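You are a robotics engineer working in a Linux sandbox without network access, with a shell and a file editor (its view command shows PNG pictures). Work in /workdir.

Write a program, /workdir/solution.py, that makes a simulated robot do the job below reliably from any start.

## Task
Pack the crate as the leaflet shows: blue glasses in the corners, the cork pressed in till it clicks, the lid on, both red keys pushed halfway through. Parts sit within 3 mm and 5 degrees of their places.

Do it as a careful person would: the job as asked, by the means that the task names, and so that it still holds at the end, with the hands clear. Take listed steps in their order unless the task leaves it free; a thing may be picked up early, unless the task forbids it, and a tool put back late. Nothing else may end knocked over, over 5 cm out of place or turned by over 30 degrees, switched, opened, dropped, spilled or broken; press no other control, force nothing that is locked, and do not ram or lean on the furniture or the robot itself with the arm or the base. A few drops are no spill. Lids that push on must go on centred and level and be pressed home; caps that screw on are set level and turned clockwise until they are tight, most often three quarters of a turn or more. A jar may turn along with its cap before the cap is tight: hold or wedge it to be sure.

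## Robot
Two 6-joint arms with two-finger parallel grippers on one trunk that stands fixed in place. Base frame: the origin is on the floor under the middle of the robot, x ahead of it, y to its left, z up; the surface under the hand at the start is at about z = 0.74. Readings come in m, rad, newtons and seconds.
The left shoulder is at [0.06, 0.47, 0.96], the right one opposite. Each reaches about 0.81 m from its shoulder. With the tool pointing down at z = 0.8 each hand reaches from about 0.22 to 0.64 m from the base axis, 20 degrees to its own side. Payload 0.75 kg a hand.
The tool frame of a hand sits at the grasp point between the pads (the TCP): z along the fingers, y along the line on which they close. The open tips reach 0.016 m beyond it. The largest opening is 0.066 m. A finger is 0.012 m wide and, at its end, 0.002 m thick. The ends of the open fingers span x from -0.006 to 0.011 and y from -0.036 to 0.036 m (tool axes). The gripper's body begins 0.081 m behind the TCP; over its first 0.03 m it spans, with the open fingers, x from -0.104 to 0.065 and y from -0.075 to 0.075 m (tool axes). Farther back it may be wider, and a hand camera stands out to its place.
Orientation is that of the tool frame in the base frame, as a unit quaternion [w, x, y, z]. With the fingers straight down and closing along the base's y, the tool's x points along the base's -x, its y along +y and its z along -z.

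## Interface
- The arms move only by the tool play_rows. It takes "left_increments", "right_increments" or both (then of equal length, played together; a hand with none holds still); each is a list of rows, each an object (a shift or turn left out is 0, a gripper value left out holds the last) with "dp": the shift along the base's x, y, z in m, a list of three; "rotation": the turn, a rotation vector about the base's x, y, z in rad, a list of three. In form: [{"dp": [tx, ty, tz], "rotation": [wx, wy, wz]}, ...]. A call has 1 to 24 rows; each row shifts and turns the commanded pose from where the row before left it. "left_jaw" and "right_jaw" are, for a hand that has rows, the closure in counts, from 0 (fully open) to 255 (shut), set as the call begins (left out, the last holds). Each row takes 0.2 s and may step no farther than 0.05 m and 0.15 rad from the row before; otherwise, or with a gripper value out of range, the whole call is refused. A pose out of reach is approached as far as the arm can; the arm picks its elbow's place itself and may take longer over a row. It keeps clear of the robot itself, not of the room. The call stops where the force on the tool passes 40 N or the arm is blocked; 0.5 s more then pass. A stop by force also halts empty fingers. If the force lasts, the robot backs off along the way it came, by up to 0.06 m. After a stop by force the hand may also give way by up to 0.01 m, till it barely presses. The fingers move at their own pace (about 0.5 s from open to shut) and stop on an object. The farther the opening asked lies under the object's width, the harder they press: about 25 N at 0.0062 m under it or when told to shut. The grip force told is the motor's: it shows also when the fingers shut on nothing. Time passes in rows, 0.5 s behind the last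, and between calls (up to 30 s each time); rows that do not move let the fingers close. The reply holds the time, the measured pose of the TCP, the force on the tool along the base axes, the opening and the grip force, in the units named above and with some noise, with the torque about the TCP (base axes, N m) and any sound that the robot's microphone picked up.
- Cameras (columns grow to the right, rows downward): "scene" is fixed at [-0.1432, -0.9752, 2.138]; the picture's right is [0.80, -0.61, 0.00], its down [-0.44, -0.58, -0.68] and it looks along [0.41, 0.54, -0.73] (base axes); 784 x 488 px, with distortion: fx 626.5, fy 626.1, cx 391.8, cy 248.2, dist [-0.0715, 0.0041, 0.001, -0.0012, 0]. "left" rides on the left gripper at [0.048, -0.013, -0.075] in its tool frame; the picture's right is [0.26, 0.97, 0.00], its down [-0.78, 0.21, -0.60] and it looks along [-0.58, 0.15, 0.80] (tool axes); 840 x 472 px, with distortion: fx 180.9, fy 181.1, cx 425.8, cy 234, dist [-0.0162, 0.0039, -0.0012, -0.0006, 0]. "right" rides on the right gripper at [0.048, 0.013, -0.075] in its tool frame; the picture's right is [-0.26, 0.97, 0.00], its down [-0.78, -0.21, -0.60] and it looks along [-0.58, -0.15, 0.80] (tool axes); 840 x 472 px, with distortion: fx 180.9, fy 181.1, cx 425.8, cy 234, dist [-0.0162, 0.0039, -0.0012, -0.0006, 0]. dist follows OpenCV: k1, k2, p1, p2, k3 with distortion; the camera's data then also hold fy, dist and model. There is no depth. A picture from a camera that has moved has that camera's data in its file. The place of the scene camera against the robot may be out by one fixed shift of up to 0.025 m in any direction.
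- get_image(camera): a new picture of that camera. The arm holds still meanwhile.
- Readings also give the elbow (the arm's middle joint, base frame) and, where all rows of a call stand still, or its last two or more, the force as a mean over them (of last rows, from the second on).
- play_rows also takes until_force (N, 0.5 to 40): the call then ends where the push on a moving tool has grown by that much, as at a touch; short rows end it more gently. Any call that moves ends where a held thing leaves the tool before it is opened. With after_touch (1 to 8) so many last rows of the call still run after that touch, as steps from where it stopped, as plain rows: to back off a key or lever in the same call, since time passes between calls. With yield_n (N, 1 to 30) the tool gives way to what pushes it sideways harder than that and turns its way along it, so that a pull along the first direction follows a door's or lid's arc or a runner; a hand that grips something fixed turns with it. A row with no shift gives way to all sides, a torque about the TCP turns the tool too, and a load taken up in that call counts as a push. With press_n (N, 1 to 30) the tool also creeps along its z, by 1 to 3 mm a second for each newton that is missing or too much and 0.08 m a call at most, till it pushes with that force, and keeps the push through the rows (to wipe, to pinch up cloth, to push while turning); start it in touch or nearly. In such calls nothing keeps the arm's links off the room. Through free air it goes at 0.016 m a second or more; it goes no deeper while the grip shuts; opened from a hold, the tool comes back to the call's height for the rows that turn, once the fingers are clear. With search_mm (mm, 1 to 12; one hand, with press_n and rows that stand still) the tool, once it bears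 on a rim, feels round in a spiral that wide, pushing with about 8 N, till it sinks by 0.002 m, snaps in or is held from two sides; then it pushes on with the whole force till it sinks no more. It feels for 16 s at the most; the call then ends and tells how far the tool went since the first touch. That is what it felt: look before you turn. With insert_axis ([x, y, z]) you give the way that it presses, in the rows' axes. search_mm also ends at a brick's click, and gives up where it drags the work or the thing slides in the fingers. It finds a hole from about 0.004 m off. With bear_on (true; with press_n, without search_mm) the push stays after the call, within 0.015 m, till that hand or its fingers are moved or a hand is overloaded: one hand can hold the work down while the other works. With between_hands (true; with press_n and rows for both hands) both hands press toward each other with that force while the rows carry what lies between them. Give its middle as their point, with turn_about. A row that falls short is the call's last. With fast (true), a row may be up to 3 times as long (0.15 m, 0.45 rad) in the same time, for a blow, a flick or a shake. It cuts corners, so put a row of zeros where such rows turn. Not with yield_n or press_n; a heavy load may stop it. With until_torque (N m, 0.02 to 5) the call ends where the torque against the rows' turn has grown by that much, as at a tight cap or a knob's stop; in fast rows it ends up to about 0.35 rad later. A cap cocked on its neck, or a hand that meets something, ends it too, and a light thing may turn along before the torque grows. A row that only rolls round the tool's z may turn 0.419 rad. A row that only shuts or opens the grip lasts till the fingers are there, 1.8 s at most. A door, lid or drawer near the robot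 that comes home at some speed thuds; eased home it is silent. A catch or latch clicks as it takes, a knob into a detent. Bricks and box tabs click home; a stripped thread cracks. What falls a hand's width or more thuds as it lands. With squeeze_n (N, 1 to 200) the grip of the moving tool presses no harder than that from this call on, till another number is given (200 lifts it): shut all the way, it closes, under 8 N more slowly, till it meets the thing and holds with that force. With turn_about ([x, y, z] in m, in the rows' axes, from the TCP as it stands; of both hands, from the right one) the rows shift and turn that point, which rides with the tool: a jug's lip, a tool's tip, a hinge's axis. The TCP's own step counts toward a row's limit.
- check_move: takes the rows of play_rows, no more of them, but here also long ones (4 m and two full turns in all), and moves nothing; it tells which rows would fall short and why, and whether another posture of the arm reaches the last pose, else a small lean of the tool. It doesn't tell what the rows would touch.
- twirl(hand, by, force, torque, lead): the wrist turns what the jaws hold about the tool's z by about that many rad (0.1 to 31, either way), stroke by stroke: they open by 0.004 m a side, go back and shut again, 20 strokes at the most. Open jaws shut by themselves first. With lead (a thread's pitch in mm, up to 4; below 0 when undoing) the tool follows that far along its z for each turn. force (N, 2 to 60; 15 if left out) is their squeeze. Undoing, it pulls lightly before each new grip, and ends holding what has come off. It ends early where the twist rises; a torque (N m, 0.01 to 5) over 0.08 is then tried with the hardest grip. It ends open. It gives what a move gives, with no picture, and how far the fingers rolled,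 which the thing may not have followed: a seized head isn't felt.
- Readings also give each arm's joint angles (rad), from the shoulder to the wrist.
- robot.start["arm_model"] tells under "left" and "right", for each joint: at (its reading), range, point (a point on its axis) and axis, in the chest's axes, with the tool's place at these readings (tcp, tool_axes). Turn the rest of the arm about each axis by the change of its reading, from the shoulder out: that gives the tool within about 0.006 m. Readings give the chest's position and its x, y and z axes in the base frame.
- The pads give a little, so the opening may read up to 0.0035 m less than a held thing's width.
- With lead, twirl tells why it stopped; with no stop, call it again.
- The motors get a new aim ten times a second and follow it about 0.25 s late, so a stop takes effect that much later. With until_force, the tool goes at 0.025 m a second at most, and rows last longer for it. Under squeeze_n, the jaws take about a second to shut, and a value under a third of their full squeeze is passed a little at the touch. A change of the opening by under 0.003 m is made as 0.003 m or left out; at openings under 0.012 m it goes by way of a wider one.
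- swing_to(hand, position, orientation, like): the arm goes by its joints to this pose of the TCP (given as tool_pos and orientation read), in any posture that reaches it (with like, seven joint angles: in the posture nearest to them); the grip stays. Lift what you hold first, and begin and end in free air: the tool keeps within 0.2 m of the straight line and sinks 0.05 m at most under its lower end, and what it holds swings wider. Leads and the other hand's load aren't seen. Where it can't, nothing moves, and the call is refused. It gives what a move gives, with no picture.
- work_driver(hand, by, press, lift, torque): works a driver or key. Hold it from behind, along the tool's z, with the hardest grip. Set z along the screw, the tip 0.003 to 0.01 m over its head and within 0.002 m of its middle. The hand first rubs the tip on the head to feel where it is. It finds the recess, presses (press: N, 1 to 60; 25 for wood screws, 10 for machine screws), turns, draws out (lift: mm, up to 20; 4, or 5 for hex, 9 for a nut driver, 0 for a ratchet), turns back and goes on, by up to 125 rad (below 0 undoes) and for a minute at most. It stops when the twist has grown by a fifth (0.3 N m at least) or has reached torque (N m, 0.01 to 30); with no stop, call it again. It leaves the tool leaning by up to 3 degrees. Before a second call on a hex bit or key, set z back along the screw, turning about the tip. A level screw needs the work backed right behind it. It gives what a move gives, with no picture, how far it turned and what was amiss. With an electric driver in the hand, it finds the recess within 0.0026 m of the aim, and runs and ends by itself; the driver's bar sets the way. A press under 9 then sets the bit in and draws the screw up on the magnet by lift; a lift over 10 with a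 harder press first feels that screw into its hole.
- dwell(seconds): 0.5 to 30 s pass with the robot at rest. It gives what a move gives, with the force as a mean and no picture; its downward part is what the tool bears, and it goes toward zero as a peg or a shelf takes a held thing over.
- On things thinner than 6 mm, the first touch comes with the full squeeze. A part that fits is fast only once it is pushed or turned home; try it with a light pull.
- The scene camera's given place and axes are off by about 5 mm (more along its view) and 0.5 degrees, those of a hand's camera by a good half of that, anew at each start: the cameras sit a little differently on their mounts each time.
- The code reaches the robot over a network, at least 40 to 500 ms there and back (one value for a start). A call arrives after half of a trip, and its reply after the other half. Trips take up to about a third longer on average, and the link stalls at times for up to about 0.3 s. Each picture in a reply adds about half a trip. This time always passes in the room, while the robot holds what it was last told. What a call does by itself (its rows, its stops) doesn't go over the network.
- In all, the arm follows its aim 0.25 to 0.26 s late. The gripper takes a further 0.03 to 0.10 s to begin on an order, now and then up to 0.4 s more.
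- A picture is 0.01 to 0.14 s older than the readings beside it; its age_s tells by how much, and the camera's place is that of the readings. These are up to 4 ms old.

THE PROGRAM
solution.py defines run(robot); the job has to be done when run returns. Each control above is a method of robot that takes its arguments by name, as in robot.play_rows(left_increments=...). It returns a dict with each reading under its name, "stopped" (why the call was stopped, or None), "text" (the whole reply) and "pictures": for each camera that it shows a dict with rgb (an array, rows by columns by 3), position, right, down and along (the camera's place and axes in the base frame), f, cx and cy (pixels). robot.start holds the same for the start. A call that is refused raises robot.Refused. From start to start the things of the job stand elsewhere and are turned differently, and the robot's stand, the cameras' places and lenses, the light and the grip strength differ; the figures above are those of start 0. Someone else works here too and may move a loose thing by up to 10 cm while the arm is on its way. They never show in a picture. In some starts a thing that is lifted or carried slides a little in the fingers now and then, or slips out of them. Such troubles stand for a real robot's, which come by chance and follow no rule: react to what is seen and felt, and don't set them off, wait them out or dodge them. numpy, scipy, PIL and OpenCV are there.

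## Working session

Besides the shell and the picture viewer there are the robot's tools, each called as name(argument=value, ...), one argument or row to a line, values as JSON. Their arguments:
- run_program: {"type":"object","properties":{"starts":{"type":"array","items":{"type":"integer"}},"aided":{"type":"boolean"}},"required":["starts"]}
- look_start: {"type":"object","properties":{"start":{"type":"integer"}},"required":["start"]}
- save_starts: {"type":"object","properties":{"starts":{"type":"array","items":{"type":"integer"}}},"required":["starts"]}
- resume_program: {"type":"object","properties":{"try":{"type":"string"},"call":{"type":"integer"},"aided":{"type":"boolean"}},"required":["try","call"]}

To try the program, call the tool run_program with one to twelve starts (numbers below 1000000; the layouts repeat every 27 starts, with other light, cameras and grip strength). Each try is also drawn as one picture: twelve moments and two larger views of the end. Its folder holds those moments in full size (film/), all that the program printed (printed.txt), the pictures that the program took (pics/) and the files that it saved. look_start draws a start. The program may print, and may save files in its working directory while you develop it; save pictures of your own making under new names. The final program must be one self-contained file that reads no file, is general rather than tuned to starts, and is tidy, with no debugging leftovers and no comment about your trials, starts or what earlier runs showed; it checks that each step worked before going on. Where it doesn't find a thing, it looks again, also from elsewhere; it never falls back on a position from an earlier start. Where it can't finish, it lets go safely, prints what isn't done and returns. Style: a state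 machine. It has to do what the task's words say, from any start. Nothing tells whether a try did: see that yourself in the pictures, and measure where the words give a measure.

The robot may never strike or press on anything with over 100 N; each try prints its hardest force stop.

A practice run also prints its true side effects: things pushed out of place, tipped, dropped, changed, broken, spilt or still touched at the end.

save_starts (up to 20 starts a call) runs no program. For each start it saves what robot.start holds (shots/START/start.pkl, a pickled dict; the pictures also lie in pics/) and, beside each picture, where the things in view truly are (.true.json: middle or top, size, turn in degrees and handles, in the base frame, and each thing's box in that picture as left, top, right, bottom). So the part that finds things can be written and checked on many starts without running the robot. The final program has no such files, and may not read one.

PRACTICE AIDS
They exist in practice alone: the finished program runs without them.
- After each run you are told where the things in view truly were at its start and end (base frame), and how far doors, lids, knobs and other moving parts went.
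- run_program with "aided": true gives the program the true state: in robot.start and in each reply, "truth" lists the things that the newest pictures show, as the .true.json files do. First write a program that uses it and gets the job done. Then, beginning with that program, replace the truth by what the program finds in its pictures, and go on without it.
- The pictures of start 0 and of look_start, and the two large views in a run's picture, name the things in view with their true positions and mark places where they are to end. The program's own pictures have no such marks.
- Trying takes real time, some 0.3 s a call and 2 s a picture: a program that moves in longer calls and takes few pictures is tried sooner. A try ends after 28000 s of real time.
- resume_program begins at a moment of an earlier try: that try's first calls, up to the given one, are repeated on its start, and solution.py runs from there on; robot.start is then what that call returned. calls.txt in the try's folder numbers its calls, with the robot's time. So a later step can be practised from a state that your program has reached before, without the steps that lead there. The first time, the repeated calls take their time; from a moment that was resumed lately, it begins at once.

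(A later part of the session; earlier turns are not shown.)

```bash
cd /workdir; sed -n 1,260p src/j_job.py
```

```text
# ---------------------------------------------------------------- the job

WORK_SPOT = flat(0.315, 0.0)  # both hands reach all of the crate here
OFFERS = [(flat(x, 0, CRUISE + 0.04, side * np.pi / 2) @ resting(SLOTS_UP, 45), 0) for x in (0.37, 0.42) for side in (-1, 1)]
PATIENCE = 8  # troubles in a row before giving up
U = np.repeat([MM, DEG], 3)


class Job:
    """The state machine. Each state is a method that returns the next one."""

    def __init__(self, robot):
        self.robot, self.arms = robot, [Arm(robot, hand) for hand in HANDS]
        self.world = World()
        self.pilot, self.planner = Pilot(self.arms, self.world), Planner(self.arms, self.world)
        self.scout = Scout(self.pilot)
        self.todo, self.undone, self.way = places_in_crate(), [], []
        self.plan = self.crate = self.tool = self.retreat = None
        self.troubles = self.redone = self.moves = 0  # since a place was last filled
        self.watched, self.inspections = False, 3
        self.settling = {arm: np.zeros(3) for arm in self.arms}  # how far, in the tool's axes, a glass ends from where it is aimed

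    def run(self, state=None):
        state = state or self.wake
        for _ in range(800):
            try:
                state = state()
            except (Trouble, self.robot.Refused, ValueError, cv2.error) as trouble:
                note("trouble:", trouble)
                self.troubles += 1
                state = self.recover if self.crate else self.survey
                if self.troubles >= PATIENCE:
                    state = self.give_up if self.troubles < PATIENCE + 3 else None
            if state is None:
                break
        for place in self.undone + self.todo:
            note(f"not done: the {place.kind.name} is not in its place")

    # -- states: finding things

    def wake(self):
        for arm in self.arms:
            arm.swing(arm.solve(self.pilot.home(arm)))
        return self.survey

    def survey(self):
        views = self.scout.survey(self.troubles * (-1) ** self.troubles * 12 * DEG)
        self.scout.find_missing(self.todo, views)
        self.crate, self.troubles = self.world.one(Kinds.crate), 0
        return self.choose

    def recover(self):
        """Frees the hands of what is not safely held, and lifts them."""
        for arm in self.arms:
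            load, working = self.world.load(arm), self.plan and arm is self.plan.arm
            if load and load.kind in (Kinds.crate, Kinds.rack):
                load.put(levelled(load.pose))
            elif load and not arm.grips(load.grasp.width):
                load.put(load.pose)
                self.world.things.remove(load)
            if working and not self.world.load(arm):
                arm.jaws(max(arm.opening, release_opening(self.plan.grasp, self.plan.place)))
            elif working and self.retreat is not None:
                arm.line(self.retreat, 0.006, free=False)
            self.pilot.rise(arm)
        self.retreat = None
        return self.search

    def search(self):
        """Looks again with the free hands: where the trouble was, and if need be over the whole table."""
        def update():
            self.scout.take_stock(views)
            self.scout.find_missing(self.todo, views)
            self.scout.find_fallen(self.todo, views)

        free, views = [arm for arm in self.arms if not self.world.load(arm)], []
        spot, turned = self.plan and self.plan.thing.middle, self.troubles // 2 * (-1) ** self.troubles * 12 * DEG
        for arm in free:
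            arm.jaws(FULL_OPENING)
            views += self.scout.look_round(arm, spot, turned) if self.plan and self.troubles else []
        if views:
            update()
        if free and (not views or self.troubles > 1 or self.todo[0].kind in self.world.missing(self.todo)):
            views += [view for arm in free for view in self.scout.look_over(arm, turned)]
            update()
        return self.choose

    # -- states: deciding

    def choose(self):
        if not self.todo:
            return self.finish
        if self.todo[0].kind is Kinds.lid and self.inspections:
            return self.inspect
        if self.moves > 2 * PATIENCE:
            return self.give_up
        self.plan, self.moves = None, self.moves + 1
        self.plan = self.plan_room() or self.plan_packing()
        if self.plan.thing.parent is self.plan.arm:
            return self.carry if self.plan.place else self.put_down
        return self.approach

    def in_the_way(self, way, pose, shape):
        """Whether a thing at a pose would meet the crate on its way over some stops, or lie too near it at the last."""
        stops = [self.crate.pose, *way]
        poses = [stepped(a, difference(b, a) * share) for a, b in zip(stops, way) for share in (0.2, 0.4, 0.6, 0.8, 1)]
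        near = [gap(CRATE, crate, shape, pose, 0.03) for crate in stops[:1] + poses]
        return near[-1] < 0.025 or min(near) < min(0.012, near[0] - 3 * MM)

    def plan_room(self):
        """The next step in bringing the crate to the work spot, if it is not there and can be drawn there."""
        self.way, here = [], self.crate.pose
        plan = size(difference(WORK_SPOT, here)[:2]) > 0.025 and self.planner.plan(self.crate, [(WORK_SPOT, 0)], grasps_of(self.crate))
        if not plan:
            return None
        others = [thing for thing in self.world.apart_from(self.crate) if thing.parent not in (self.crate, *self.arms)]
        ways = [[WORK_SPOT]] + [[flat(x, here[1, 3] * share), WORK_SPOT] for x, share in ((0.37, 1), (0.32, 1), (0.32, 0.5), (here[0, 3], 0))]
        blocked = [([thing for thing in others if self.in_the_way(way, thing.pose, thing.shape)], way) for way in ways]
        things, self.way = min(blocked, key=lambda entry: sum(thing.shape.radius for thing in entry[0]))
        shifts = (self.plan_shift(thing) for thing in things if thing.shape.radius < 0.05)
        return next(filter(None, shifts), plan)

    def plan_place(self, thing, place):
        """A plan to put a thing in a place. Only a divider that was picked up flat changes hands for it."""
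        goals = [(pose, 0) for pose in alike(place.kind, self.crate.pose @ place.pose)]
        return self.planner.plan(thing, goals, grasps_of(thing) if thing.parent not in self.arms or thing.grasp.edgewise else [], place)

    def cost_from(self, thing, pose, planning):
        """The cost of a plan if a thing lay at a pose."""
        local, parent = thing.local, thing.parent
        thing.put(pose)
        plan = planning()
        thing.local, thing.parent = local, parent
        return plan.cost if plan else 20

    def free_spots(self, thing):
        """The best few spots that are free for a thing, each with a cost."""
        spots = []
        for x, y in product((0.27, 0.33, 0.39), (0.2, 0.26, 0.32, 0.38, -0.2, -0.26, -0.32)):
            room = min(other.shape.distance(apply(inverse(other.pose), [(x, y, TABLE + 3 * MM)]))[0] for other in self.world.apart_from(thing))
            if room > thing.shape.radius + 0.02 and not self.in_the_way(self.way, flat(x, y) @ thing.kind.rests[0], thing.shape):
                spots.append((0.1 / room + 4 * size(thing.middle[:2] - (x, y)) + 10 * abs(abs(y) - 0.23), x, y))
        return sorted(spots)[:4]

    def landings(self, thing, poses, outlook):
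        """Goals at free spots. The thing comes to rest as in the first pose, also from the others; `outlook` plans what follows."""
        kind, lying, goals = thing.kind, is_tipped(poses[0]), []
        for (cost, x, y), yaw in product(self.free_spots(thing), np.arange(0, (2 * np.pi if lying else kind.period or 1e-3) - 1e-6, 30 * DEG)):
            spot = flat(x, y, yaw=yaw)
            cost += self.cost_from(thing, spot @ poses[0], outlook) if outlook else 0
            for pose in poses:
                toppling = 4 * size(difference(settled(pose), pose)[3:])
                goals += [(turned @ pose, cost + toppling) for turned in ([spot] if lying else alike(kind, spot))]
        return goals

    def plan_shift(self, thing, place=None):
        """A plan to put a thing at a free spot: upright and handy for a place if that can be done, else on its side and handy for that.

        A divider cannot stand alone; it is held out for the other hand instead.
        """
        def plan(goals):
            return self.planner.plan(thing, goals, [] if thing.parent in self.arms else rough_grasps_of(thing))

        kind, side = thing.kind, tilt_of(thing.kind.rests[-1]) / DEG
        tipped = bool(side) and (thing.parent in self.arms or is_tipped(thing.pose))
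        tilts = [0] + [20, -20] * tipped + [160, -160] * (tipped and kind is Kinds.key)
        upright = OFFERS if tipped and kind.tight and place else self.landings(
            thing, [resting(kind.shape, degrees) for degrees in tilts], place and (lambda: self.plan_place(thing, place)))
        lying = [kind.rests[-1], flat(0, 0, 0, np.pi) @ resting(kind.shape, -side)]
        return plan(upright) or tipped and plan(self.landings(thing, lying, place and (lambda: plan(upright))))

    def plan_draw(self, rack):
        """A plan to draw the rack a little nearer, the way that leaves it most room."""
        arm = min(self.arms, key=lambda arm: size(rack.middle - arm.shoulder))
        others = [other for other in self.world.apart_from(rack) if other.parent is not rack]
        goals = []
        for aside in np.arange(-40, 41, 20) * DEG:
            goal = shifted(rack.pose, -0.022 / np.cos(aside) * about_z(arm.heading(rack.middle) + aside)[:, 0])
            room = min(gap(RACK, goal, other.shape, other.pose, 0.01) for other in others)
            goals.append((goal, aside**2 + 100 * (0.01 - room)))
        return self.planner.plan(rack, goals, grasps_of(rack))

    def plan_packing(self):
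        """A plan that fills the next place, or else clears it, or else brings a thing for it within reach."""
        def distance(thing):
            return size((thing.middle - apply(self.crate.pose, place.pose[:3, 3]))[:2])

        place = self.todo[0]
        spare = sorted((thing for thing in self.world.apart_from(self.crate) if not thing.place), key=distance)
        loads = [thing for thing in spare if thing.parent in self.arms]
        blocking = [thing for thing in spare if thing.parent is self.crate and (is_tipped(thing.pose) or distance(thing) < place.kind.shape.high[1] + 0.02)]
        things = loads or blocking[:1] or [thing for thing in spare if thing.kind is place.kind]
        if not things:
            raise Trouble(f"no {place.kind.name} is in sight")
        fitting = [thing for thing in things if thing.kind is place.kind]
        ready = [thing for thing in fitting if not (set(blocking) - {thing} or loads and self.troubles > 2)]
        neighbours = [other for other in spare if other.shape.radius < 0.05 and not loads and 0 < size(other.middle - things[0].middle) < 0.1]
        plans = chain((self.plan_place(thing, place) for thing in ready),
                      (self.plan_shift(thing, place if thing in fitting else None) for thing in things if not thing.tight or thing.parent is self.crate),
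                      (self.plan_draw(thing.parent) for thing in things[:1] if thing.parent in self.world.all(Kinds.rack)),
                      (self.plan_shift(thing) for thing in neighbours))
        plan = next(filter(None, plans), None)
        if not plan:
            raise Trouble(f"the {things[0].kind.name} is out of reach")
        return plan

    # -- states: taking and moving

    def approach(self):
        """Comes down over the thing, and looks at it twice on the way."""
        arm, thing, grasp = self.plan.arm, self.plan.thing, self.plan.grasp
        tool, views = thing.pose @ grasp.pose, []
        note("take", thing.kind.name, arm.hand, round(self.plan.cost, 1), thing.middle / MM, "lean", round(np.arccos(-tool[2, 2]) / DEG), "stretch", round(arm.stretch(tool), 3), "to", self.plan.goal[:3, 3] / MM)
        if thing.parent not in self.arms:
            self.pilot.park(self.pilot.other(arm))
        self.pilot.travel(arm, shifted(tool, 0.06 * upward(tool)), False)
        arm.jaws(grasp.opening)
        for doubt in (1.0, 0.6):
            if views:
                arm.line(shifted(tool, 0.03 * upward(tool)))
            views.append(self.pilot.look(arm))
            if not self.scout.track(thing, views, doubt):
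                raise Trouble(f"the {thing.kind.name} is not where it was")
            tool, expected = thing.pose @ grasp.pose, tool
            if size(difference(tool, expected)[3:]) > 30 * DEG or np.isinf(self.planner.pick(arm, thing, grasp)):
                return self.choose
        return self.grip

    def grip(self):
        arm, thing, grasp = self.plan.arm, self.plan.thing, self.plan.grasp
        tool, source, former = thing.pose @ grasp.pose, thing.parent, thing.grasp
        arm.line(shifted(tool, 6 * MM * upward(tool)), 0.008)
        arm.creep(shifted(tool, -3 * MM * EZ * grasp.edgewise), PAD, 1.5 * MM)
        miss = difference(inverse(arm.pose) @ tool @ frame(PAD), frame(PAD))
        arm.jaws(0, grasp.edgewise)
        note("  shut", miss / U, "opening", round(arm.opening / MM, 1), arm.force)
        if not arm.grips(grasp.width):
            self.planner.shunned.append((arm, tool))
            self.world.things = self.world.apart_from(thing if thing.tight else None)
            arm.jaws(grasp.opening)
            raise Trouble(f"the fingers missed the {thing.kind.name}")
        thing.local = frame(PAD) @ nudge(miss * (1, 0, 1, 0, 1, 0)) @ frame(-PAD) @ grasp.held
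        thing.parent, thing.grasp, arm.heard = arm, grasp, ""
        if thing.kind in (Kinds.crate, Kinds.rack):
            return self.drag
        if source in self.arms:
            source.jaws(former.width + 7 * MM)
            source.line(source.pose @ frame(-0.05 * EZ), 0.01)
        if source is self.crate and self.plan.place:
            arm.line(shifted(arm.pose, self.entry), 0.006, free=False)
        arm.line(shifted(arm.pose, 0.025 * upward(arm.pose)), 0.008)
        return self.carry if self.plan.place else self.put_down

    def let_go(self):
        arm = self.plan.arm
        arm.jaws(release_opening(self.plan.grasp, self.plan.place))
        self.retreat = None
        arm.line(shifted(arm.pose, 0.03 * upward(arm.pose)), 0.008)

    def drag(self):
```

```bash
cd /workdir; sed -n 261,480p src/j_job.py
```

```text
        """Slides the crate or the rack over the table."""
        arm, thing = self.plan.arm, self.plan.thing
        for stop in self.way if thing is self.crate else [self.plan.goal]:
            arm.line(shifted(stop @ inverse(thing.local), 1 * MM * EZ), 0.008, free=False)
        thing.put(levelled(thing.pose))
        self.let_go()
        if not self.scout.track(thing, self.pilot.look_at(arm, thing.middle, 0.24), 4):
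            raise Trouble(f"the {thing.kind.name} is not where it was put")
        thing.put(levelled(thing.pose))
        if thing is self.crate and len(self.scout.calibration.landmarks) < 2:
            self.scout.recalibrate(thing)
            if self.world.missing(self.todo):
                return self.search
        return self.choose

    def put_down(self):
        """Sets the thing in hand on the table; a goal in the air is where the other hand takes it."""
        arm, thing, goal = self.plan.arm, self.plan.thing, self.plan.goal
        tool = goal @ inverse(thing.local)
        self.pilot.park(self.pilot.other(arm))
        self.pilot.travel(arm, tool)
        if goal[2, 3] > CRUISE:
            return self.choose
        arm.line(shifted(tool, 0.012 * EZ))
        arm.creep(tool, thing.local[:3, 3], 4 * MM)
        note("  down", difference(goal, thing.pose) / U, arm.opening / MM, arm.force)
        thing.put(squared(thing.kind, settled(goal)))
        self.let_go()
        if not self.scout.track(thing, [self.pilot.look(arm)], 1.5):
            raise Trouble(f"the {thing.kind.name} is not where it was put")
        return self.choose

    # -- states: packing

    @property
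    def entry(self):
        return self.crate.pose[:3, :3] @ self.plan.place.entry

    def seat(self, crate):
        """Where the part in hand is to end, with the crate at a pose."""
        pose, kind = self.plan.place.pose, self.plan.place.kind
        if kind is Kinds.cork:
            pose = flat(*self.world.one(Kinds.flask).local[:2, 3], pose[2, 3])
        return nearest_alike(kind, crate @ pose, self.plan.goal)

    def both_views(self):
        return [self.pilot.look(arm) for arm in [self.plan.arm] + [self.pilot.other(self.plan.arm)] * self.watched]

    def measure_hold(self, doubt):
        """Looks how the part sits in the fingers, and works out the tool's pose at which it will be seated."""
        arm, thing = self.plan.arm, self.plan.thing
        if not arm.grips(thing.grasp.width):
            raise Trouble(f"the {thing.kind.name} has slipped from the fingers")
        spread, views = np.array([2.5 * MM, 0.5 * MM, 2.5 * MM, 1 * DEG, 3 * DEG, 1 * DEG]), self.both_views()
        for factor in (doubt, 2.5, 4):
            crate = self.scout.compare(thing, views, arm.pose @ frame(PAD), factor * spread)
            if crate is not None:
                self.tool = self.seat(crate) @ inverse(thing.local)
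                return
        raise Trouble(f"the {thing.kind.name} does not show in the fingers")

    def to_go(self):
        """How far the part in hand still is from its seat, along its way in."""
        return difference(self.plan.thing.pose, self.tool @ self.plan.thing.local)[:3] @ unit(self.entry)

    def carry(self):
        """Brings the part over its place, and the other hand's camera to where it can watch."""
        arm, thing, watcher = self.plan.arm, self.plan.thing, self.pilot.other(self.plan.arm)
        tool = self.seat(self.crate.pose) @ inverse(thing.local)
        hover = shifted(tool, self.entry + 9 * MM * EZ)
        self.pilot.park(watcher)
        self.pilot.travel(arm, shifted(hover, 0.012 * EZ))
        self.watched = thing.shape is not GLASS and self.pilot.post(watcher, thing, [hover, tool, arm.pose])
        note("  watcher", self.watched, watcher.pose[:3, 3] / MM, watcher.pose[:3, 2])
        self.measure_hold(1.0)
        return self.lower if thing.shape is GLASS else self.enter

    def enter(self):
        """Lines the part up at the brink of its place and starts it in; tries anew if it catches."""
        arm, thing, entry = self.plan.arm, self.plan.thing, self.entry
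        upright, depth = entry[2] > size(entry) / 2, min(9 * MM, 0.7 * size(entry)) + 4 * MM * (thing.kind is Kinds.key)
        for _ in range(4):
            arm.line(shifted(self.tool, entry + 9 * MM * EZ), 0.012)
            self.measure_hold(0.5)
            brink = shifted(self.tool, entry + 2.5 * MM * EZ * upright)
            arm.creep(brink, thing.local[:3, 3], lever=0.01 + thing.shape.radius * bool(thing.kind.period))
            note("  brink", difference(thing.pose, brink @ thing.local) / U, arm.force)
            self.retreat, before = shifted(arm.pose, 4 * MM * unit(entry)), thing.local
            if upright:
                arm.creep(shifted(self.tool, entry - depth * EZ), thing.local[:3, 3], 3 * MM, 0)
            else:
                arm.line(shifted(arm.pose, (size(entry) - depth - self.to_go()) * unit(entry)), 0.003, free=False)
            if thing.kind.period:
                self.measure_hold(0.7)
            note("  probe", difference(thing.pose, shifted(self.tool, entry - depth * unit(entry)) @ thing.local) / U, arm.force)
            if self.to_go() < size(entry) - depth + 4 * MM and size(difference(thing.local, before)[3:]) < (1.5 if upright else 6) * DEG:
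                return self.press if thing.kind is Kinds.cork else self.push if thing.kind.period else self.lower
            arm.line(self.retreat, 0.006, free=False)
            arm.line(shifted(self.tool, entry + 0.03 * EZ))
        raise Trouble(f"the {thing.kind.name} does not go in")

    def push(self):
        """Slides a guided part home."""
        arm, thing = self.plan.arm, self.plan.thing
        arm.line(shifted(self.tool, -1 * MM * EZ), 0.005, free=False)
        for _ in range(4 * (thing.kind is Kinds.key)):
            self.measure_hold(0.7)
            note("  pushed", difference(thing.pose, self.tool @ thing.local) / U, arm.force)
            if abs(self.to_go()) < 1.3 * MM:
                break
            arm.line(shifted(arm.pose, -self.to_go() * unit(self.entry)), 0.003, free=False)
        return self.release

    def lower(self):
        """Stands a loose part in the middle of its cell."""
        arm, thing = self.plan.arm, self.plan.thing
        if thing.shape is GLASS:
            arm.line(shifted(self.tool, self.entry + 0.035 * EZ))
        arm.line(shifted(self.tool, 9 * MM * EZ), 0.008)
        self.measure_hold(0.6)
        allowance = self.tool[:3, :3] @ self.settling[arm] * (1, 1, 0) * (thing.shape is GLASS)
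        arm.creep(shifted(self.tool, -0.3 * MM * EZ - allowance), thing.local[:3, 3], 0.7 * MM, 0)
        return self.release

    def press(self):
        """Presses the cork, harder each time, till it is heard to snap in; it is then one with the flask."""
        arm, cork, flask = self.plan.arm, self.plan.thing, self.world.one(Kinds.flask)
        for force in (9, 14, 20, 27, 0):
            if any(sound in arm.heard for sound in ("snap", "click")):
                break
            if self.to_go() < -5 * MM:
                self.let_go()
                raise Trouble("the fingers have slid down the cork")
            if not force:
                raise Trouble("the cork does not click")
            arm.press(force, cork.local[:3, 3])
            note("  pressed", force, difference(cork.pose, self.tool @ cork.local) / U, arm.force, arm.heard)
        self.world.things = self.world.apart_from(cork, flask)
        self.todo[0] = flask.place._replace(kind=Kinds.corked)
        corked = self.world.add(Kinds.corked, cork.local @ frame((0, 0, -CORK_SEAT * MM)), arm)
        self.plan = self.plan._replace(thing=corked, place=self.todo[0])
        return self.release

    def release(self):
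        thing, seat = self.plan.thing, self.seat(self.crate.pose)
        note("  seated", difference(thing.pose, self.tool @ thing.local) / U, self.plan.arm.force, round(self.plan.arm.opening / MM, 1))
        thing.put(seat if thing.kind.tight else frame((*thing.pose[:2, 3], seat[2, 3]), seat[:3, :3]), self.crate)
        thing.place = self.todo.pop(0)
        self.let_go()
        return self.check

    def verify(self, thing, views, tolerance):
        """Measures a packed thing; its place is opened again if it is not there, or not true enough."""
        def measured(shift, height, tilt):
            return self.scout.compare(thing, views, frame(thing.middle), np.r_[shift, shift, height, [tilt] * 3]) is not None

        def miss():
            return difference(thing.local @ frame(thing.shape.middle), seat @ frame(thing.shape.middle))

        place, tight = thing.place, thing.kind.tight
        spread = np.array([0.6 * MM, 1.2 * MM, 0.3 * DEG] if tight else [1.5 * MM, 0.8 * MM, 1 * DEG])
        shows = measured(*spread) or measured(*3 * spread)
        seat = nearest_alike(thing.kind, place.pose, thing.local)
        seated = shows and abs(miss()[2]) < 3 * MM and size(miss()[3:]) < 4 * DEG
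        note("  check0", thing.kind.name, shows, miss() / U)
        if seated and not thing.kind.period:
            thing.local = shifted(seat, miss()[:3] * (1, 1, 0))
            measured(1.5 * MM, 0.1 * MM, 0.15 * DEG)
        note("  check", thing.kind.name, shows, miss() / U)
        if seated and size(miss()[:2]) < (3 * MM if tight else tolerance):
            thing.local = seat if tight else thing.local
            return True
        thing.place = None
        self.todo.insert(0, place)
        if not shows:
            self.world.things.remove(thing)
            raise Trouble(f"the {thing.kind.name} does not show in its place")
        return False

    def check(self):
        arm, thing, place = self.plan.arm, self.plan.thing, self.plan.place
        good = self.verify(thing, self.both_views(), min(1.9 + 0.25 * self.redone, 2.8) * MM)
        if thing.shape is GLASS:
            miss = thing.middle - apply(self.crate.pose @ place.pose, GLASS.middle)
            self.settling[arm] += 0.4 * self.tool[:3, :3].T @ (miss * (1, 1, 0)).clip(-2.5 * MM, 2.5 * MM)
        if good:
            self.troubles = self.redone = self.moves = 0
            self.planner.shunned = []
        else:
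            self.redone += 1
        return self.choose

    def inspect(self):
        """Looks over the flask and the glasses once more before the lid hides them."""
        views = [view for arm in self.arms[::-1] for view in self.pilot.look_at(arm, self.crate.middle, 0.2)]
        results = [self.verify(thing, views, 2.7 * MM) for thing in self.world.all(Kinds.corked, Kinds.blue, Kinds.orange) if thing.place]
        self.inspections = 0 if all(results) else self.inspections - 1
        return self.choose

    # -- states: ending

    def give_up(self):
        """Puts down what is in the hands."""
        self.undone, self.todo = self.undone + self.todo, []
        self.recover()
        for load in filter(None, map(self.world.load, self.arms)):
            self.plan = self.plan_shift(load)
            if self.plan:
                return self.put_down
        return self.finish

    def finish(self):
        for arm in self.arms:
            self.pilot.park(arm)
        return None


def run(robot):
    Job(robot).run()
```

```bash
cd /workdir/dev; cat x3.py; echo ------; cat rp.py; echo -----; cat mode.py; echo -----; cat inject.py; echo ----; cat ed.py; echo ----; cat l3.py
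```

```text
import sys,time,pickle,traceback,os,re; sys.path.insert(0,'/workdir/dev')
from spy import Spy
np.set_printoptions(precision=1,suppress=True,linewidth=200,formatter={'float':lambda x:'%.1f'%x})
def _save(job,state,path):
    names={id(v):k for k,v in globals().items() if isinstance(v,(Shape,type))}; names.update({id(v):'Kinds.'+k for k,v in vars(Kinds).items() if isinstance(v,Kind)})
    class P(pickle.Pickler):
        def persistent_id(s,o):
            if o is job.robot: return 'robot'
            if isinstance(o,np.ndarray) and o.size>200000: return 'none'
            if getattr(o,'__name__','')=='note' and callable(o): return 'none'
            if isinstance(o,(Shape,type,Kind)) and id(o) in names: return names[id(o)]
    with open(path,'wb') as f: P(f).dump((job,state))
def _load(path,robot):
    class U(pickle.Unpickler):
        def persistent_load(s,k): return robot if k=='robot' else None if k=='none' else eval(k)
    return U(open(path,'rb')).load()
def run(robot):
    robot=Spy(robot); log=open('log.txt','w'); state=None
    def note(*w):
        print('%4d %3d %4.0f'%(robot.n,robot.pics,robot.last['time']),*w,file=log,flush=True)
        if w[0]=='trouble:' and not isinstance(w[1],Trouble): print(traceback.format_exc(),file=log,flush=True)
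    if robot.start.get('time',robot.start['pictures'] and 1)>0.5:
        start=re.search(r'start(\d+)',os.getcwd()).group(1)
        path=[l.strip() for l in open('/workdir/dev/resume.txt') if f'start{start}/' in l][-1]
        job,state=_load(path,robot); robot.n=int(os.path.basename(path).split('_')[0]); robot.last={'time':0}
    else:
        job=Job(robot)
        exec(open('/workdir/dev/mode.py').read(),globals()); globals().get('setup',lambda j:0)(job)
    globals()['note']=note; os.makedirs('ck',exist_ok=True)
    def wrap_state(name):
        f=getattr(Job,name)
        def g(self):
            _save(self,name,'ck/%d_%s.pkl'%(robot.n,name)); r=f(self)
            if name in('check','put_down') and robot.truth:
                thing=self.plan.thing; T=robot.truth; c=[t for t in T if 'plywood crate' in t['name']]
                t=min((t for t in T if t['name']!='plywood crate'),key=lambda t:size(t['centre']-thing.middle))
                if c and name=='check':
                    C=nearest_alike(Kinds.crate,flat(*c[0]['centre'][:2],yaw=(c[0]['yaw']+90)*DEG),self.crate.pose)
                    note('  TRUE',t['name'],apply(inverse(C),t['centre'])/MM,'yaw',wrap(t['yaw']-c[0]['yaw'],180),'tilt',t['tilt'],'crate',difference(self.crate.pose,C)[[0,1,5]]/(MM,MM,DEG))
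                else: note('  TRUE',t['name'],np.array(t['centre'])/MM,t['yaw'],t['tilt'])
            return r
        g.__name__=name; setattr(Job,name,g)
    for name in('choose','carry','enter','check','put_down','recover','search','inspect','finish'): wrap_state(name)
    follow=Arm.follow
    def f2(self,path,free=True):
        follow(self,path,free)
        if self.short>.009: note('  short',self.hand,round(self.short/MM),free,self.pose[:3,3]/MM)
    Arm.follow=f2
    try: job.run(state and getattr(job,state))
    except Exception: note(traceback.format_exc())
    import resource; note('END cpu',time.process_time(),'MB',resource.getrusage(0).ru_maxrss//1000)
------
"""replay: job,robot=resume('013_start5',283,'check')"""
from lib import *
import lib; lib.note=lambda *w:print(*w) if os.environ.get('V') else 0
from pics import picpath
_src=open('/workdir/dev/x3.py').read(); exec(_src[_src.index('def _save'):_src.index('def run(')],globals())
class Replay:
    class Refused(Exception): pass
    def __init__(s,d,n):
        s.d=d; s.L=readspy(d); s.first=int(open(d+'/log.txt').read(4)) if 0 else 0; s.n=n; s.truth=None
        s.off=len(open(d+'/calls.txt').read().strip().split('\n'))-(len(s.L)-1)
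        s.start={**s.L[0][2],'pictures':{h:s.pic(f'{d}/pics/000_{h}') for h in HANDS if os.path.exists(f'{d}/pics/000_{h}.png')}}
    def pic(s,p):
        d=json.load(open(p+'.json')); d['rgb']=cv2.imread(p+'.png')[:,:,::-1].copy(); return d
    def __getattr__(s,name):
        if name.startswith('_'): raise AttributeError(name)
        def call(**k):
            s.n+=1; i=s.n-s.off
            if i>=len(s.L): raise StopIteration('end of record')
            nm,kk,r=s.L[i]
            if nm!=name: raise StopIteration(f'diverged at {s.n}: {name} vs {nm}')
            if name=='get_image':
                s.pics=sum(x[0]=='get_image' for x in s.L[:i+1]); r={**r,'pictures':{k['camera']:s.pic(picpath(s.d,s.pics)[:-4])}}; s.truth=r.get('truth')
            return r
        return call
def resume(run,n,state):
    d='/workdir/runs/'+run; robot=Replay(d,n); job,st=_load(f'{d}/ck/{n}_{state}.pkl',robot); globals()['note']=(lambda *w:print(robot.n,*w)) if os.environ.get('V') else (lambda *w:0); return job,robot
def cks(run,state): return sorted(int(os.path.basename(p).split('_')[0]) for p in glob.glob(f'/workdir/runs/{run}/ck/*_{state}.pkl'))
-----
_let_go=Job.let_go
def let_go(self):
    arm,thing=self.plan.arm,self.plan.thing
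    if thing.shape is GLASS and self.plan.place and int(re.search(r'start(\d+)',os.getcwd()).group(1))%2==0:
        def probe(tag):
            a,b=thing.local,self.crate.local; n=globals()['note']; globals()['note']=lambda *w:0
            try:
                thing.put(self._held,self.crate)
                ok=self.scout.compare(thing,[self.pilot.look(arm)],frame(thing.middle),np.r_[[1.5*MM]*3,[1.5*DEG]*3]) is not None
                m=difference(thing.local,nearest_alike(thing.kind,self.plan.place.pose,thing.local))
                n('  PROBE',tag,ok,m/U,'tool',arm.pose[:2,0],arm.pose[:2,1])
            except Trouble: pass
            thing.local,self.crate.local=a,b; globals()['note']=n
        self._held=arm.pose@self._local
        probe('held'); arm.jaws(release_opening(self.plan.grasp,self.plan.place)); probe('open')
    _let_go(self)
_release=Job.release
def release(self):
    self._local=self.plan.thing.local
    return _release(self)
release.__name__='release'; Job.let_go=let_go; Job.release=release
-----
# exec'd inside run(): SPEC = {start: (kinds kept in todo or None, [(kind name, nth lift, phase, share)])}
_start=int(re.search(r'start(\d+)',os.getcwd()).group(1))
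if _start in SPEC:
    _keep,_drops=SPEC[_start]
    if _keep is not None:
        job.todo=[job.todo[i] for i in _keep]+[p for i,p in enumerate(job.todo) if i not in _keep]
        _rest=len(job.todo)-len(_keep); _choose=Job.choose
        def choose(self):
            return self.finish if len(self.todo)<=_rest else _choose(self)
        Job.choose=choose
    def _install(job=job,drops=list(_drops)):
        lifts={}; st={'n':None}; grip0=Job.grip; follow0=Arm.follow
        def grip(self):
            k=self.plan.thing.kind.name; st['n']=0; st['kind']=k; st['counted']=False
            return grip0(self)
        grip.__name__='grip'; Job.grip=grip
        def follow(self,path,free=True):
            load=job.world.load(self)
            if load is not None and st['n'] is not None:
                if not st['counted']: lifts[st['kind']]=lifts.get(st['kind'],0)+1; st['counted']=True
                st['n']+=1
                for d in drops:
                    if d[0] in st['kind'] and d[1]==lifts[st['kind']] and d[2]==st['n']:
                        drops.remove(d); cut=max(1,int(len(path)*d[3]))
                        follow0(self,path[:cut],free); note('INJECT drop',st['kind'],self.pose[:3,3]/MM)
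                        self._send([self.aim]*4,**{self.hand+'_jaw':0}); self._send([self.aim]*4,**{self.hand+'_jaw':255})
                        raise Trouble('injected slip')
            follow0(self,path,free)
        Arm.follow=follow
    _install()
----
def edit(p,*pairs):
    p='/workdir/src/'+p; s=open(p).read()
    for a,b in zip(pairs[::2],pairs[1::2]):
        if isinstance(a,tuple):
            i=s.index(a[0]); a=s[i:s.index(a[1],i) if a[1] else None]
        assert s.count(a)==1,(p,s.count(a),a)
        s=s.replace(a,b)
    open(p,'w').write(s)
----
from rp import *
import rp,sys
np.set_printoptions(precision=1,suppress=True,linewidth=200)
def views_after(run,n,state='search'):
    job,robot=resume(run,n,state); views=[]
    for a in job.arms: a.gentle=False
    L=robot.L; i=n-robot.off+1
    nxt=min([int(os.path.basename(p).split('_')[0]) for p in glob.glob(f'/workdir/runs/{run}/ck/*.pkl') if int(os.path.basename(p).split('_')[0])>n]+[10**6])
    while robot.n<nxt and i<len(L):
        nm,k,r=L[i]; i+=1
        if nm=='get_image': views.append(job.pilot.look(job.arms[HANDS.index(k['camera'])]))
        else:
            robot.n+=1
            for a in job.arms:
                if a.hand+'_tool_pos' in r: a._read(r)
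    return job,robot,views
if __name__=='__main__':
  for run,n in (('017_start51',400),('017_start51',517),('017_start51',539),('017_start51',579),('017_start46',190)):
    job,robot,views=views_after(run,n); w=job.world
    w.things=[t for t in w.things if not isinstance(t.parent,Arm)]
    print(run,n,len(views),[ (t['name'],t['centre'],t['yaw'],t['tilt']) for t in robot.truth if t['tilt'] not in(0,180)])
    t0=time.time()
    job.scout.take_stock(views); job.scout.find_missing(job.todo,views); print('missing',{k.name:c for k,c in w.missing(job.todo).items()},time.time()-t0)
    job.scout.find_fallen(job.todo,views); print('missing',{k.name:c for k,c in w.missing(job.todo).items()},time.time()-t0)
    try:
        job.choose(); p=job.plan; print('PLAN',p.cost,p.arm.hand,p.thing.kind.name,p.thing.middle,p.goal[:3,3],tilt_of(p.goal)/DEG,bool(p.place),time.time()-t0)
    except Trouble as e: print('TROUBLE',e)
```

```bash
cd /workdir/dev; for f in g8.py g9.py c7.py c8.py c9.py p1.py; do echo "------ $f"; cat $f; done; ls /tmp/*.pkl; df -h /workdir | tail -1
```

```text
------ g8.py
# collect glass placements: views in carry / lower / (probe), poses, truth
from rp import *
import re,sys
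out=[]
for d in sorted(glob.glob('/workdir/runs/019_*')):
    run=os.path.basename(d); lines=open(d+'/log.txt').read().split('\n')
    for n in cks(run,'carry'):
        job,robot=resume(run,n,'carry'); th=job.plan.thing; arm=job.plan.arm
        if th.shape is not GLASS: continue
        nxt=[l for l in lines if l and l.split()[0].isdigit() and int(l.split()[0])>n and ('TRUE' in l or 'trouble' in l)]
        if not nxt or 'glass [' not in nxt[0]: continue
        t=np.array(re.search(r'\[([^\]]*)\]',nxt[0]).group(1).split(),float)[:2]*MM
        if size(t-job.plan.place.pose[:2,3])>0.012: continue
        end=int(nxt[0].split()[0]); L=robot.L; i=n-robot.off+1; shots=[]; rel=None
        while robot.n<end:
            nm,k,r=L[i]; i+=1
            if nm=='get_image':
                v=job.pilot.look(job.arms[HANDS.index(k['camera'])]); shots.append((picpath(d,robot.pics),v.joints,v.opening,rel is None))
            else:
                robot.n+=1
                if rel is None and arm.hand+'_jaw' in k: rel=arm.joints.copy()
                for a in job.arms:
                    if a.hand+'_tool_pos' in r: a._read(r)
        out.append((run,n,t,shots,rel))
print(len(out),[len(o[3]) for o in out]); pickle.dump(out,open('/tmp/glass.pkl','wb'))
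------ g9.py
from rp import *
import sys
np.set_printoptions(precision=2,suppress=True,linewidth=200)
data=pickle.load(open('/tmp/glass.pkl','rb')); data=[d for d in data if len(d[3])==5]
S=lambda x,y,z,a,b,c:np.array([x*MM,y*MM,z*MM,a*DEG,b*DEG,c*DEG])
VAR=eval(sys.argv[1]); res={k:[] for k in VAR}
for run,n,t,shots,rel in data:
    job,robot=resume(run,n,'carry'); th=job.plan.thing; arm=job.plan.arm; l0,c0=th.local,job.crate.local
    views=[arm.place_view(loadview(p),j,o) for p,j,o,_ in shots[:3]]
    for name,steps in VAR.items():
        th.local,job.crate.local=l0,c0; seen=None
        for k,sp in steps:
            arm.joints=views[k].joints
            try: s=job.scout.compare(th,[views[k]],arm.pose@frame(PAD),sp)
            except Trouble: s=None
            seen=s if s is not None else seen
        arm.joints=rel
        e=apply(inverse(seen),th.middle)[:2]-t if seen is not None else np.zeros(2)*np.nan
        R=(inverse(job.crate.pose)@arm.pose)[:2,:2].T; R=unit(R)
        res[name].append(np.r_[R@e/MM,(inverse(l0)@th.local)[:3,3]/MM])
for k,v in res.items():
    v=np.array(v); r=np.linalg.norm(v[:,:2],axis=1); print(k,'mean',np.nanmean(v[:,:2],0),'sd',np.nanstd(v[:,:2],0),'rms %.2f'%np.sqrt(np.nanmean(r**2)),'worst',np.sort(r)[-6:])
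pickle.dump(res,open('/tmp/g9_%s.pkl'%list(VAR)[0],'wb'))
------ c7.py
from rp import *
import lib,re,pickle
# collect cork tracking calls: (run, n, views, thing pose, others)
data=[]
for d in sorted(glob.glob('/workdir/runs/01[789]_*')):
    run=os.path.basename(d)
    ns=[int(l.split()[0]) for l in open(d+'/log.txt') if ' take cork' in l]
    for n in sorted(set(ns)):
        if not os.path.exists(f'{d}/ck/{n}_choose.pkl'): continue
        try: job,robot=resume(run,n,'choose')
        except Exception as e: print(run,n,'load',e); continue
        L=robot.L; i=n-robot.off+1; views=[]; cork=job.world.one(Kinds.cork)
        if cork is None: continue
        while i<len(L) and len(views)<2:
            nm,k,r=L[i]; i+=1
            if nm=='get_image': views.append(job.pilot.look(job.arms[HANDS.index(k['camera'])]))
            else:
                robot.n+=1
                for a in job.arms:
                    if a.hand+'_tool_pos' in r: a._read(r)
        for v in views: v.arm=None
        data.append((run,n,views,cork.pose,[(t.shape,t.pose) for t in job.world.apart_from(cork) if size(t.middle-cork.middle)<0.25]))
        print(run,n,len(views),cork.middle/MM,round(tilt_of(cork.pose)/DEG))
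for e in data:
    for v in e[2]: v.screens=[(s,p) for s,p in v.screens]
pickle.dump(data,open('/tmp/corks.pkl','wb'))
------ c8.py
from lib import *
import lib
data=pickle.load(open('/tmp/corks.pkl','rb')); w=World(); K=Kinds.cork; ims=[];labs=[]
for run,n,views,pose,others in data:
    others=[Part(*o) for o in others]; t0=time.time()
    sp=np.array([3.5*MM,3.5*MM,2.5*MM,*[4*DEG]*3])
    m0=w.match(K,pose,views[:1],sp*1.3,others); mid=apply(m0.pose,CORK.middle)
    out=[]
    for tilt,yaws in ((0,[0]),(180,[0]),(61,range(0,360,45)),(90,range(0,360,45))):
        ms=[]
        for y in yaws:
            R=about_z(y*DEG)@about_y(tilt*DEG); g=frame(mid-R@CORK.middle,R)
            ms.append(w.match(K,g,views[:1],sp*[1,1,1,*[2.5 if tilt%180 else 1]*3],others))
        m=max(ms,key=lambda m:m.support); m=w.match(K,m.pose,views,sp*.6,others)
        pale=paleness(views[1],inverse(views[1].pose)@m.pose,[])
        out.append((m.support,tilt_of(m.pose)/DEG,m.tint,pale,m))
    print(run,n,' | '.join('%.2f t%3.0f c%.2f p%4.1f'%o[:4] for o in out),'%.1fs'%(time.time()-t0))
    m=max(out,key=lambda o:o[0])[4]; v=views[1]
    ims.append(overlay(v,[(CORK,inverse(v.pose)@m.pose)],maxw=220,pad=14)); labs.append(f'{run[-2:]}_{n}')
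grid('a',ims,7,labs)
------ c9.py
from rp import *
np.set_printoptions(precision=2,suppress=True,linewidth=200)
job,robot=resume('019_start71',293,'choose'); w=job.world; c=w.one(Kinds.cork)
print(c.pose[:3], [(t.kind.name,(t.middle/MM).round()) for t in w.things if size(t.middle-c.middle)<.2])
print(job.free_spots(c))
gs=rough_grasps_of(c); print(len(gs))
for g in gs[::3]:
    t=c.pose@g.pose
    print(t[:3,2],t[:3,1],[ (round(a.strain(t),1),round(job.planner.pick(a,c,g),1)) for a in job.arms])
------ p1.py
"""plans the whole job on the true layouts with ideal moves"""
from lib import *
import sys
note=lambda *w:0
def truth(s):
    T={}
    for f in glob.glob(f'/workdir/shots/{s}/pics/*.true.json'):
        for t in json.load(open(f))['things']: T[(t['name'],tuple(t['centre']))]=t
    return list(T.values())
def make(s):
    T=truth(s); g=lambda n:[t for t in T if t['name']==n]
    st=pickle.load(open(f'/workdir/shots/{s}/start.pkl','rb')); job=Job(FakeRobot(st)); W=job.world
    P=lambda t,z=TABLE:flat(*t['centre'][:2],z,(t['yaw']+90)*DEG)
    job.crate=W.add(Kinds.crate,P(g('plywood crate')[0])); W.add(Kinds.lid,P(g('crate lid')[0]))
    rack=W.add(Kinds.rack,P(min(g('card divider'),key=lambda t:t['centre'][0]))@frame((-RACK_SLOTS[0]*MM,0,0)))
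    for kind,x in zip([Kinds.slots_up]*2+[Kinds.slots_down]*2,RACK_SLOTS): W.add(kind,frame((x*MM,0,BOARD*MM)),rack)
    def add(kind,p): W.add(kind,p).put(p,W.under(p[:3,3]))
    f=g('green flask')[0]; add(Kinds.flask,P(f,f['centre'][2]-.029))
    for t in g('red lid key'): add(Kinds.key,P(t,t['centre'][2])@(frame(rotation=about_y(np.pi/2)) if 60<t['tilt']<120 else np.eye(4)))
    B=sorted(g('blue cordial glass'),key=lambda t:-t['centre'][1]); O=sorted(g('orange cordial glass'),key=lambda t:-t['centre'][1])
    for t in B: add(Kinds.blue,P(t,.744)); add(Kinds.orange,shifted(P(t,.744),np.subtract(O[0]['centre'],B[0]['centre'])))
    add(Kinds.cork,flat(.33,.45))
    W.add(Kinds.leaflet,flat(job.crate.pose[0,3]+.235,.14))
    for a in job.arms: a.joints=a.solve(job.pilot.home(a))
    job.inspections=0; job.scout.find_tray()
    return job
if __name__=='__main__':
  for s in map(int,sys.argv[1:]):
    job=make(s); out=[]; t0=time.time()
    try:
        for _ in range(26):
            if not job.todo: break
            job.choose(); p=job.plan; tool=p.thing.pose@p.grasp.pose
            if p.cost>3 and p.thing.kind.period and p.thing.kind is not Kinds.slots_down or p.thing.kind is Kinds.lid or not p.place or p.thing.kind is Kinds.key: out.append('%s%s%s:%.1f/%d'%('' if p.place else '*',p.thing.kind.name.split()[-1],p.arm.hand[0].upper(),p.cost,np.arccos(-tool[2,2])/DEG))
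            goal=p.goal
            if p.thing is job.crate and len(job.way)>1: out.append("via")
            if goal[2,2]<-.7: goal=goal@frame(rotation=about_y(np.pi))
            p.thing.put(goal,job.crate if p.place else None)
            if p.place: p.thing.place=job.todo.pop(0); job.moves=0
    except Trouble as e: out.append('TROUBLE '+str(e))
    print(s,'%.0fs'%(time.time()-t0),*out,flush=True)
/tmp/corks.pkl
/tmp/f1_0.pkl
/tmp/f1_1.pkl
/tmp/g3.pkl
/tmp/g9_A.pkl
/tmp/g9_C.pkl
/tmp/glass.pkl
/dev/vda        252G  5.7G   76G   7% /
```

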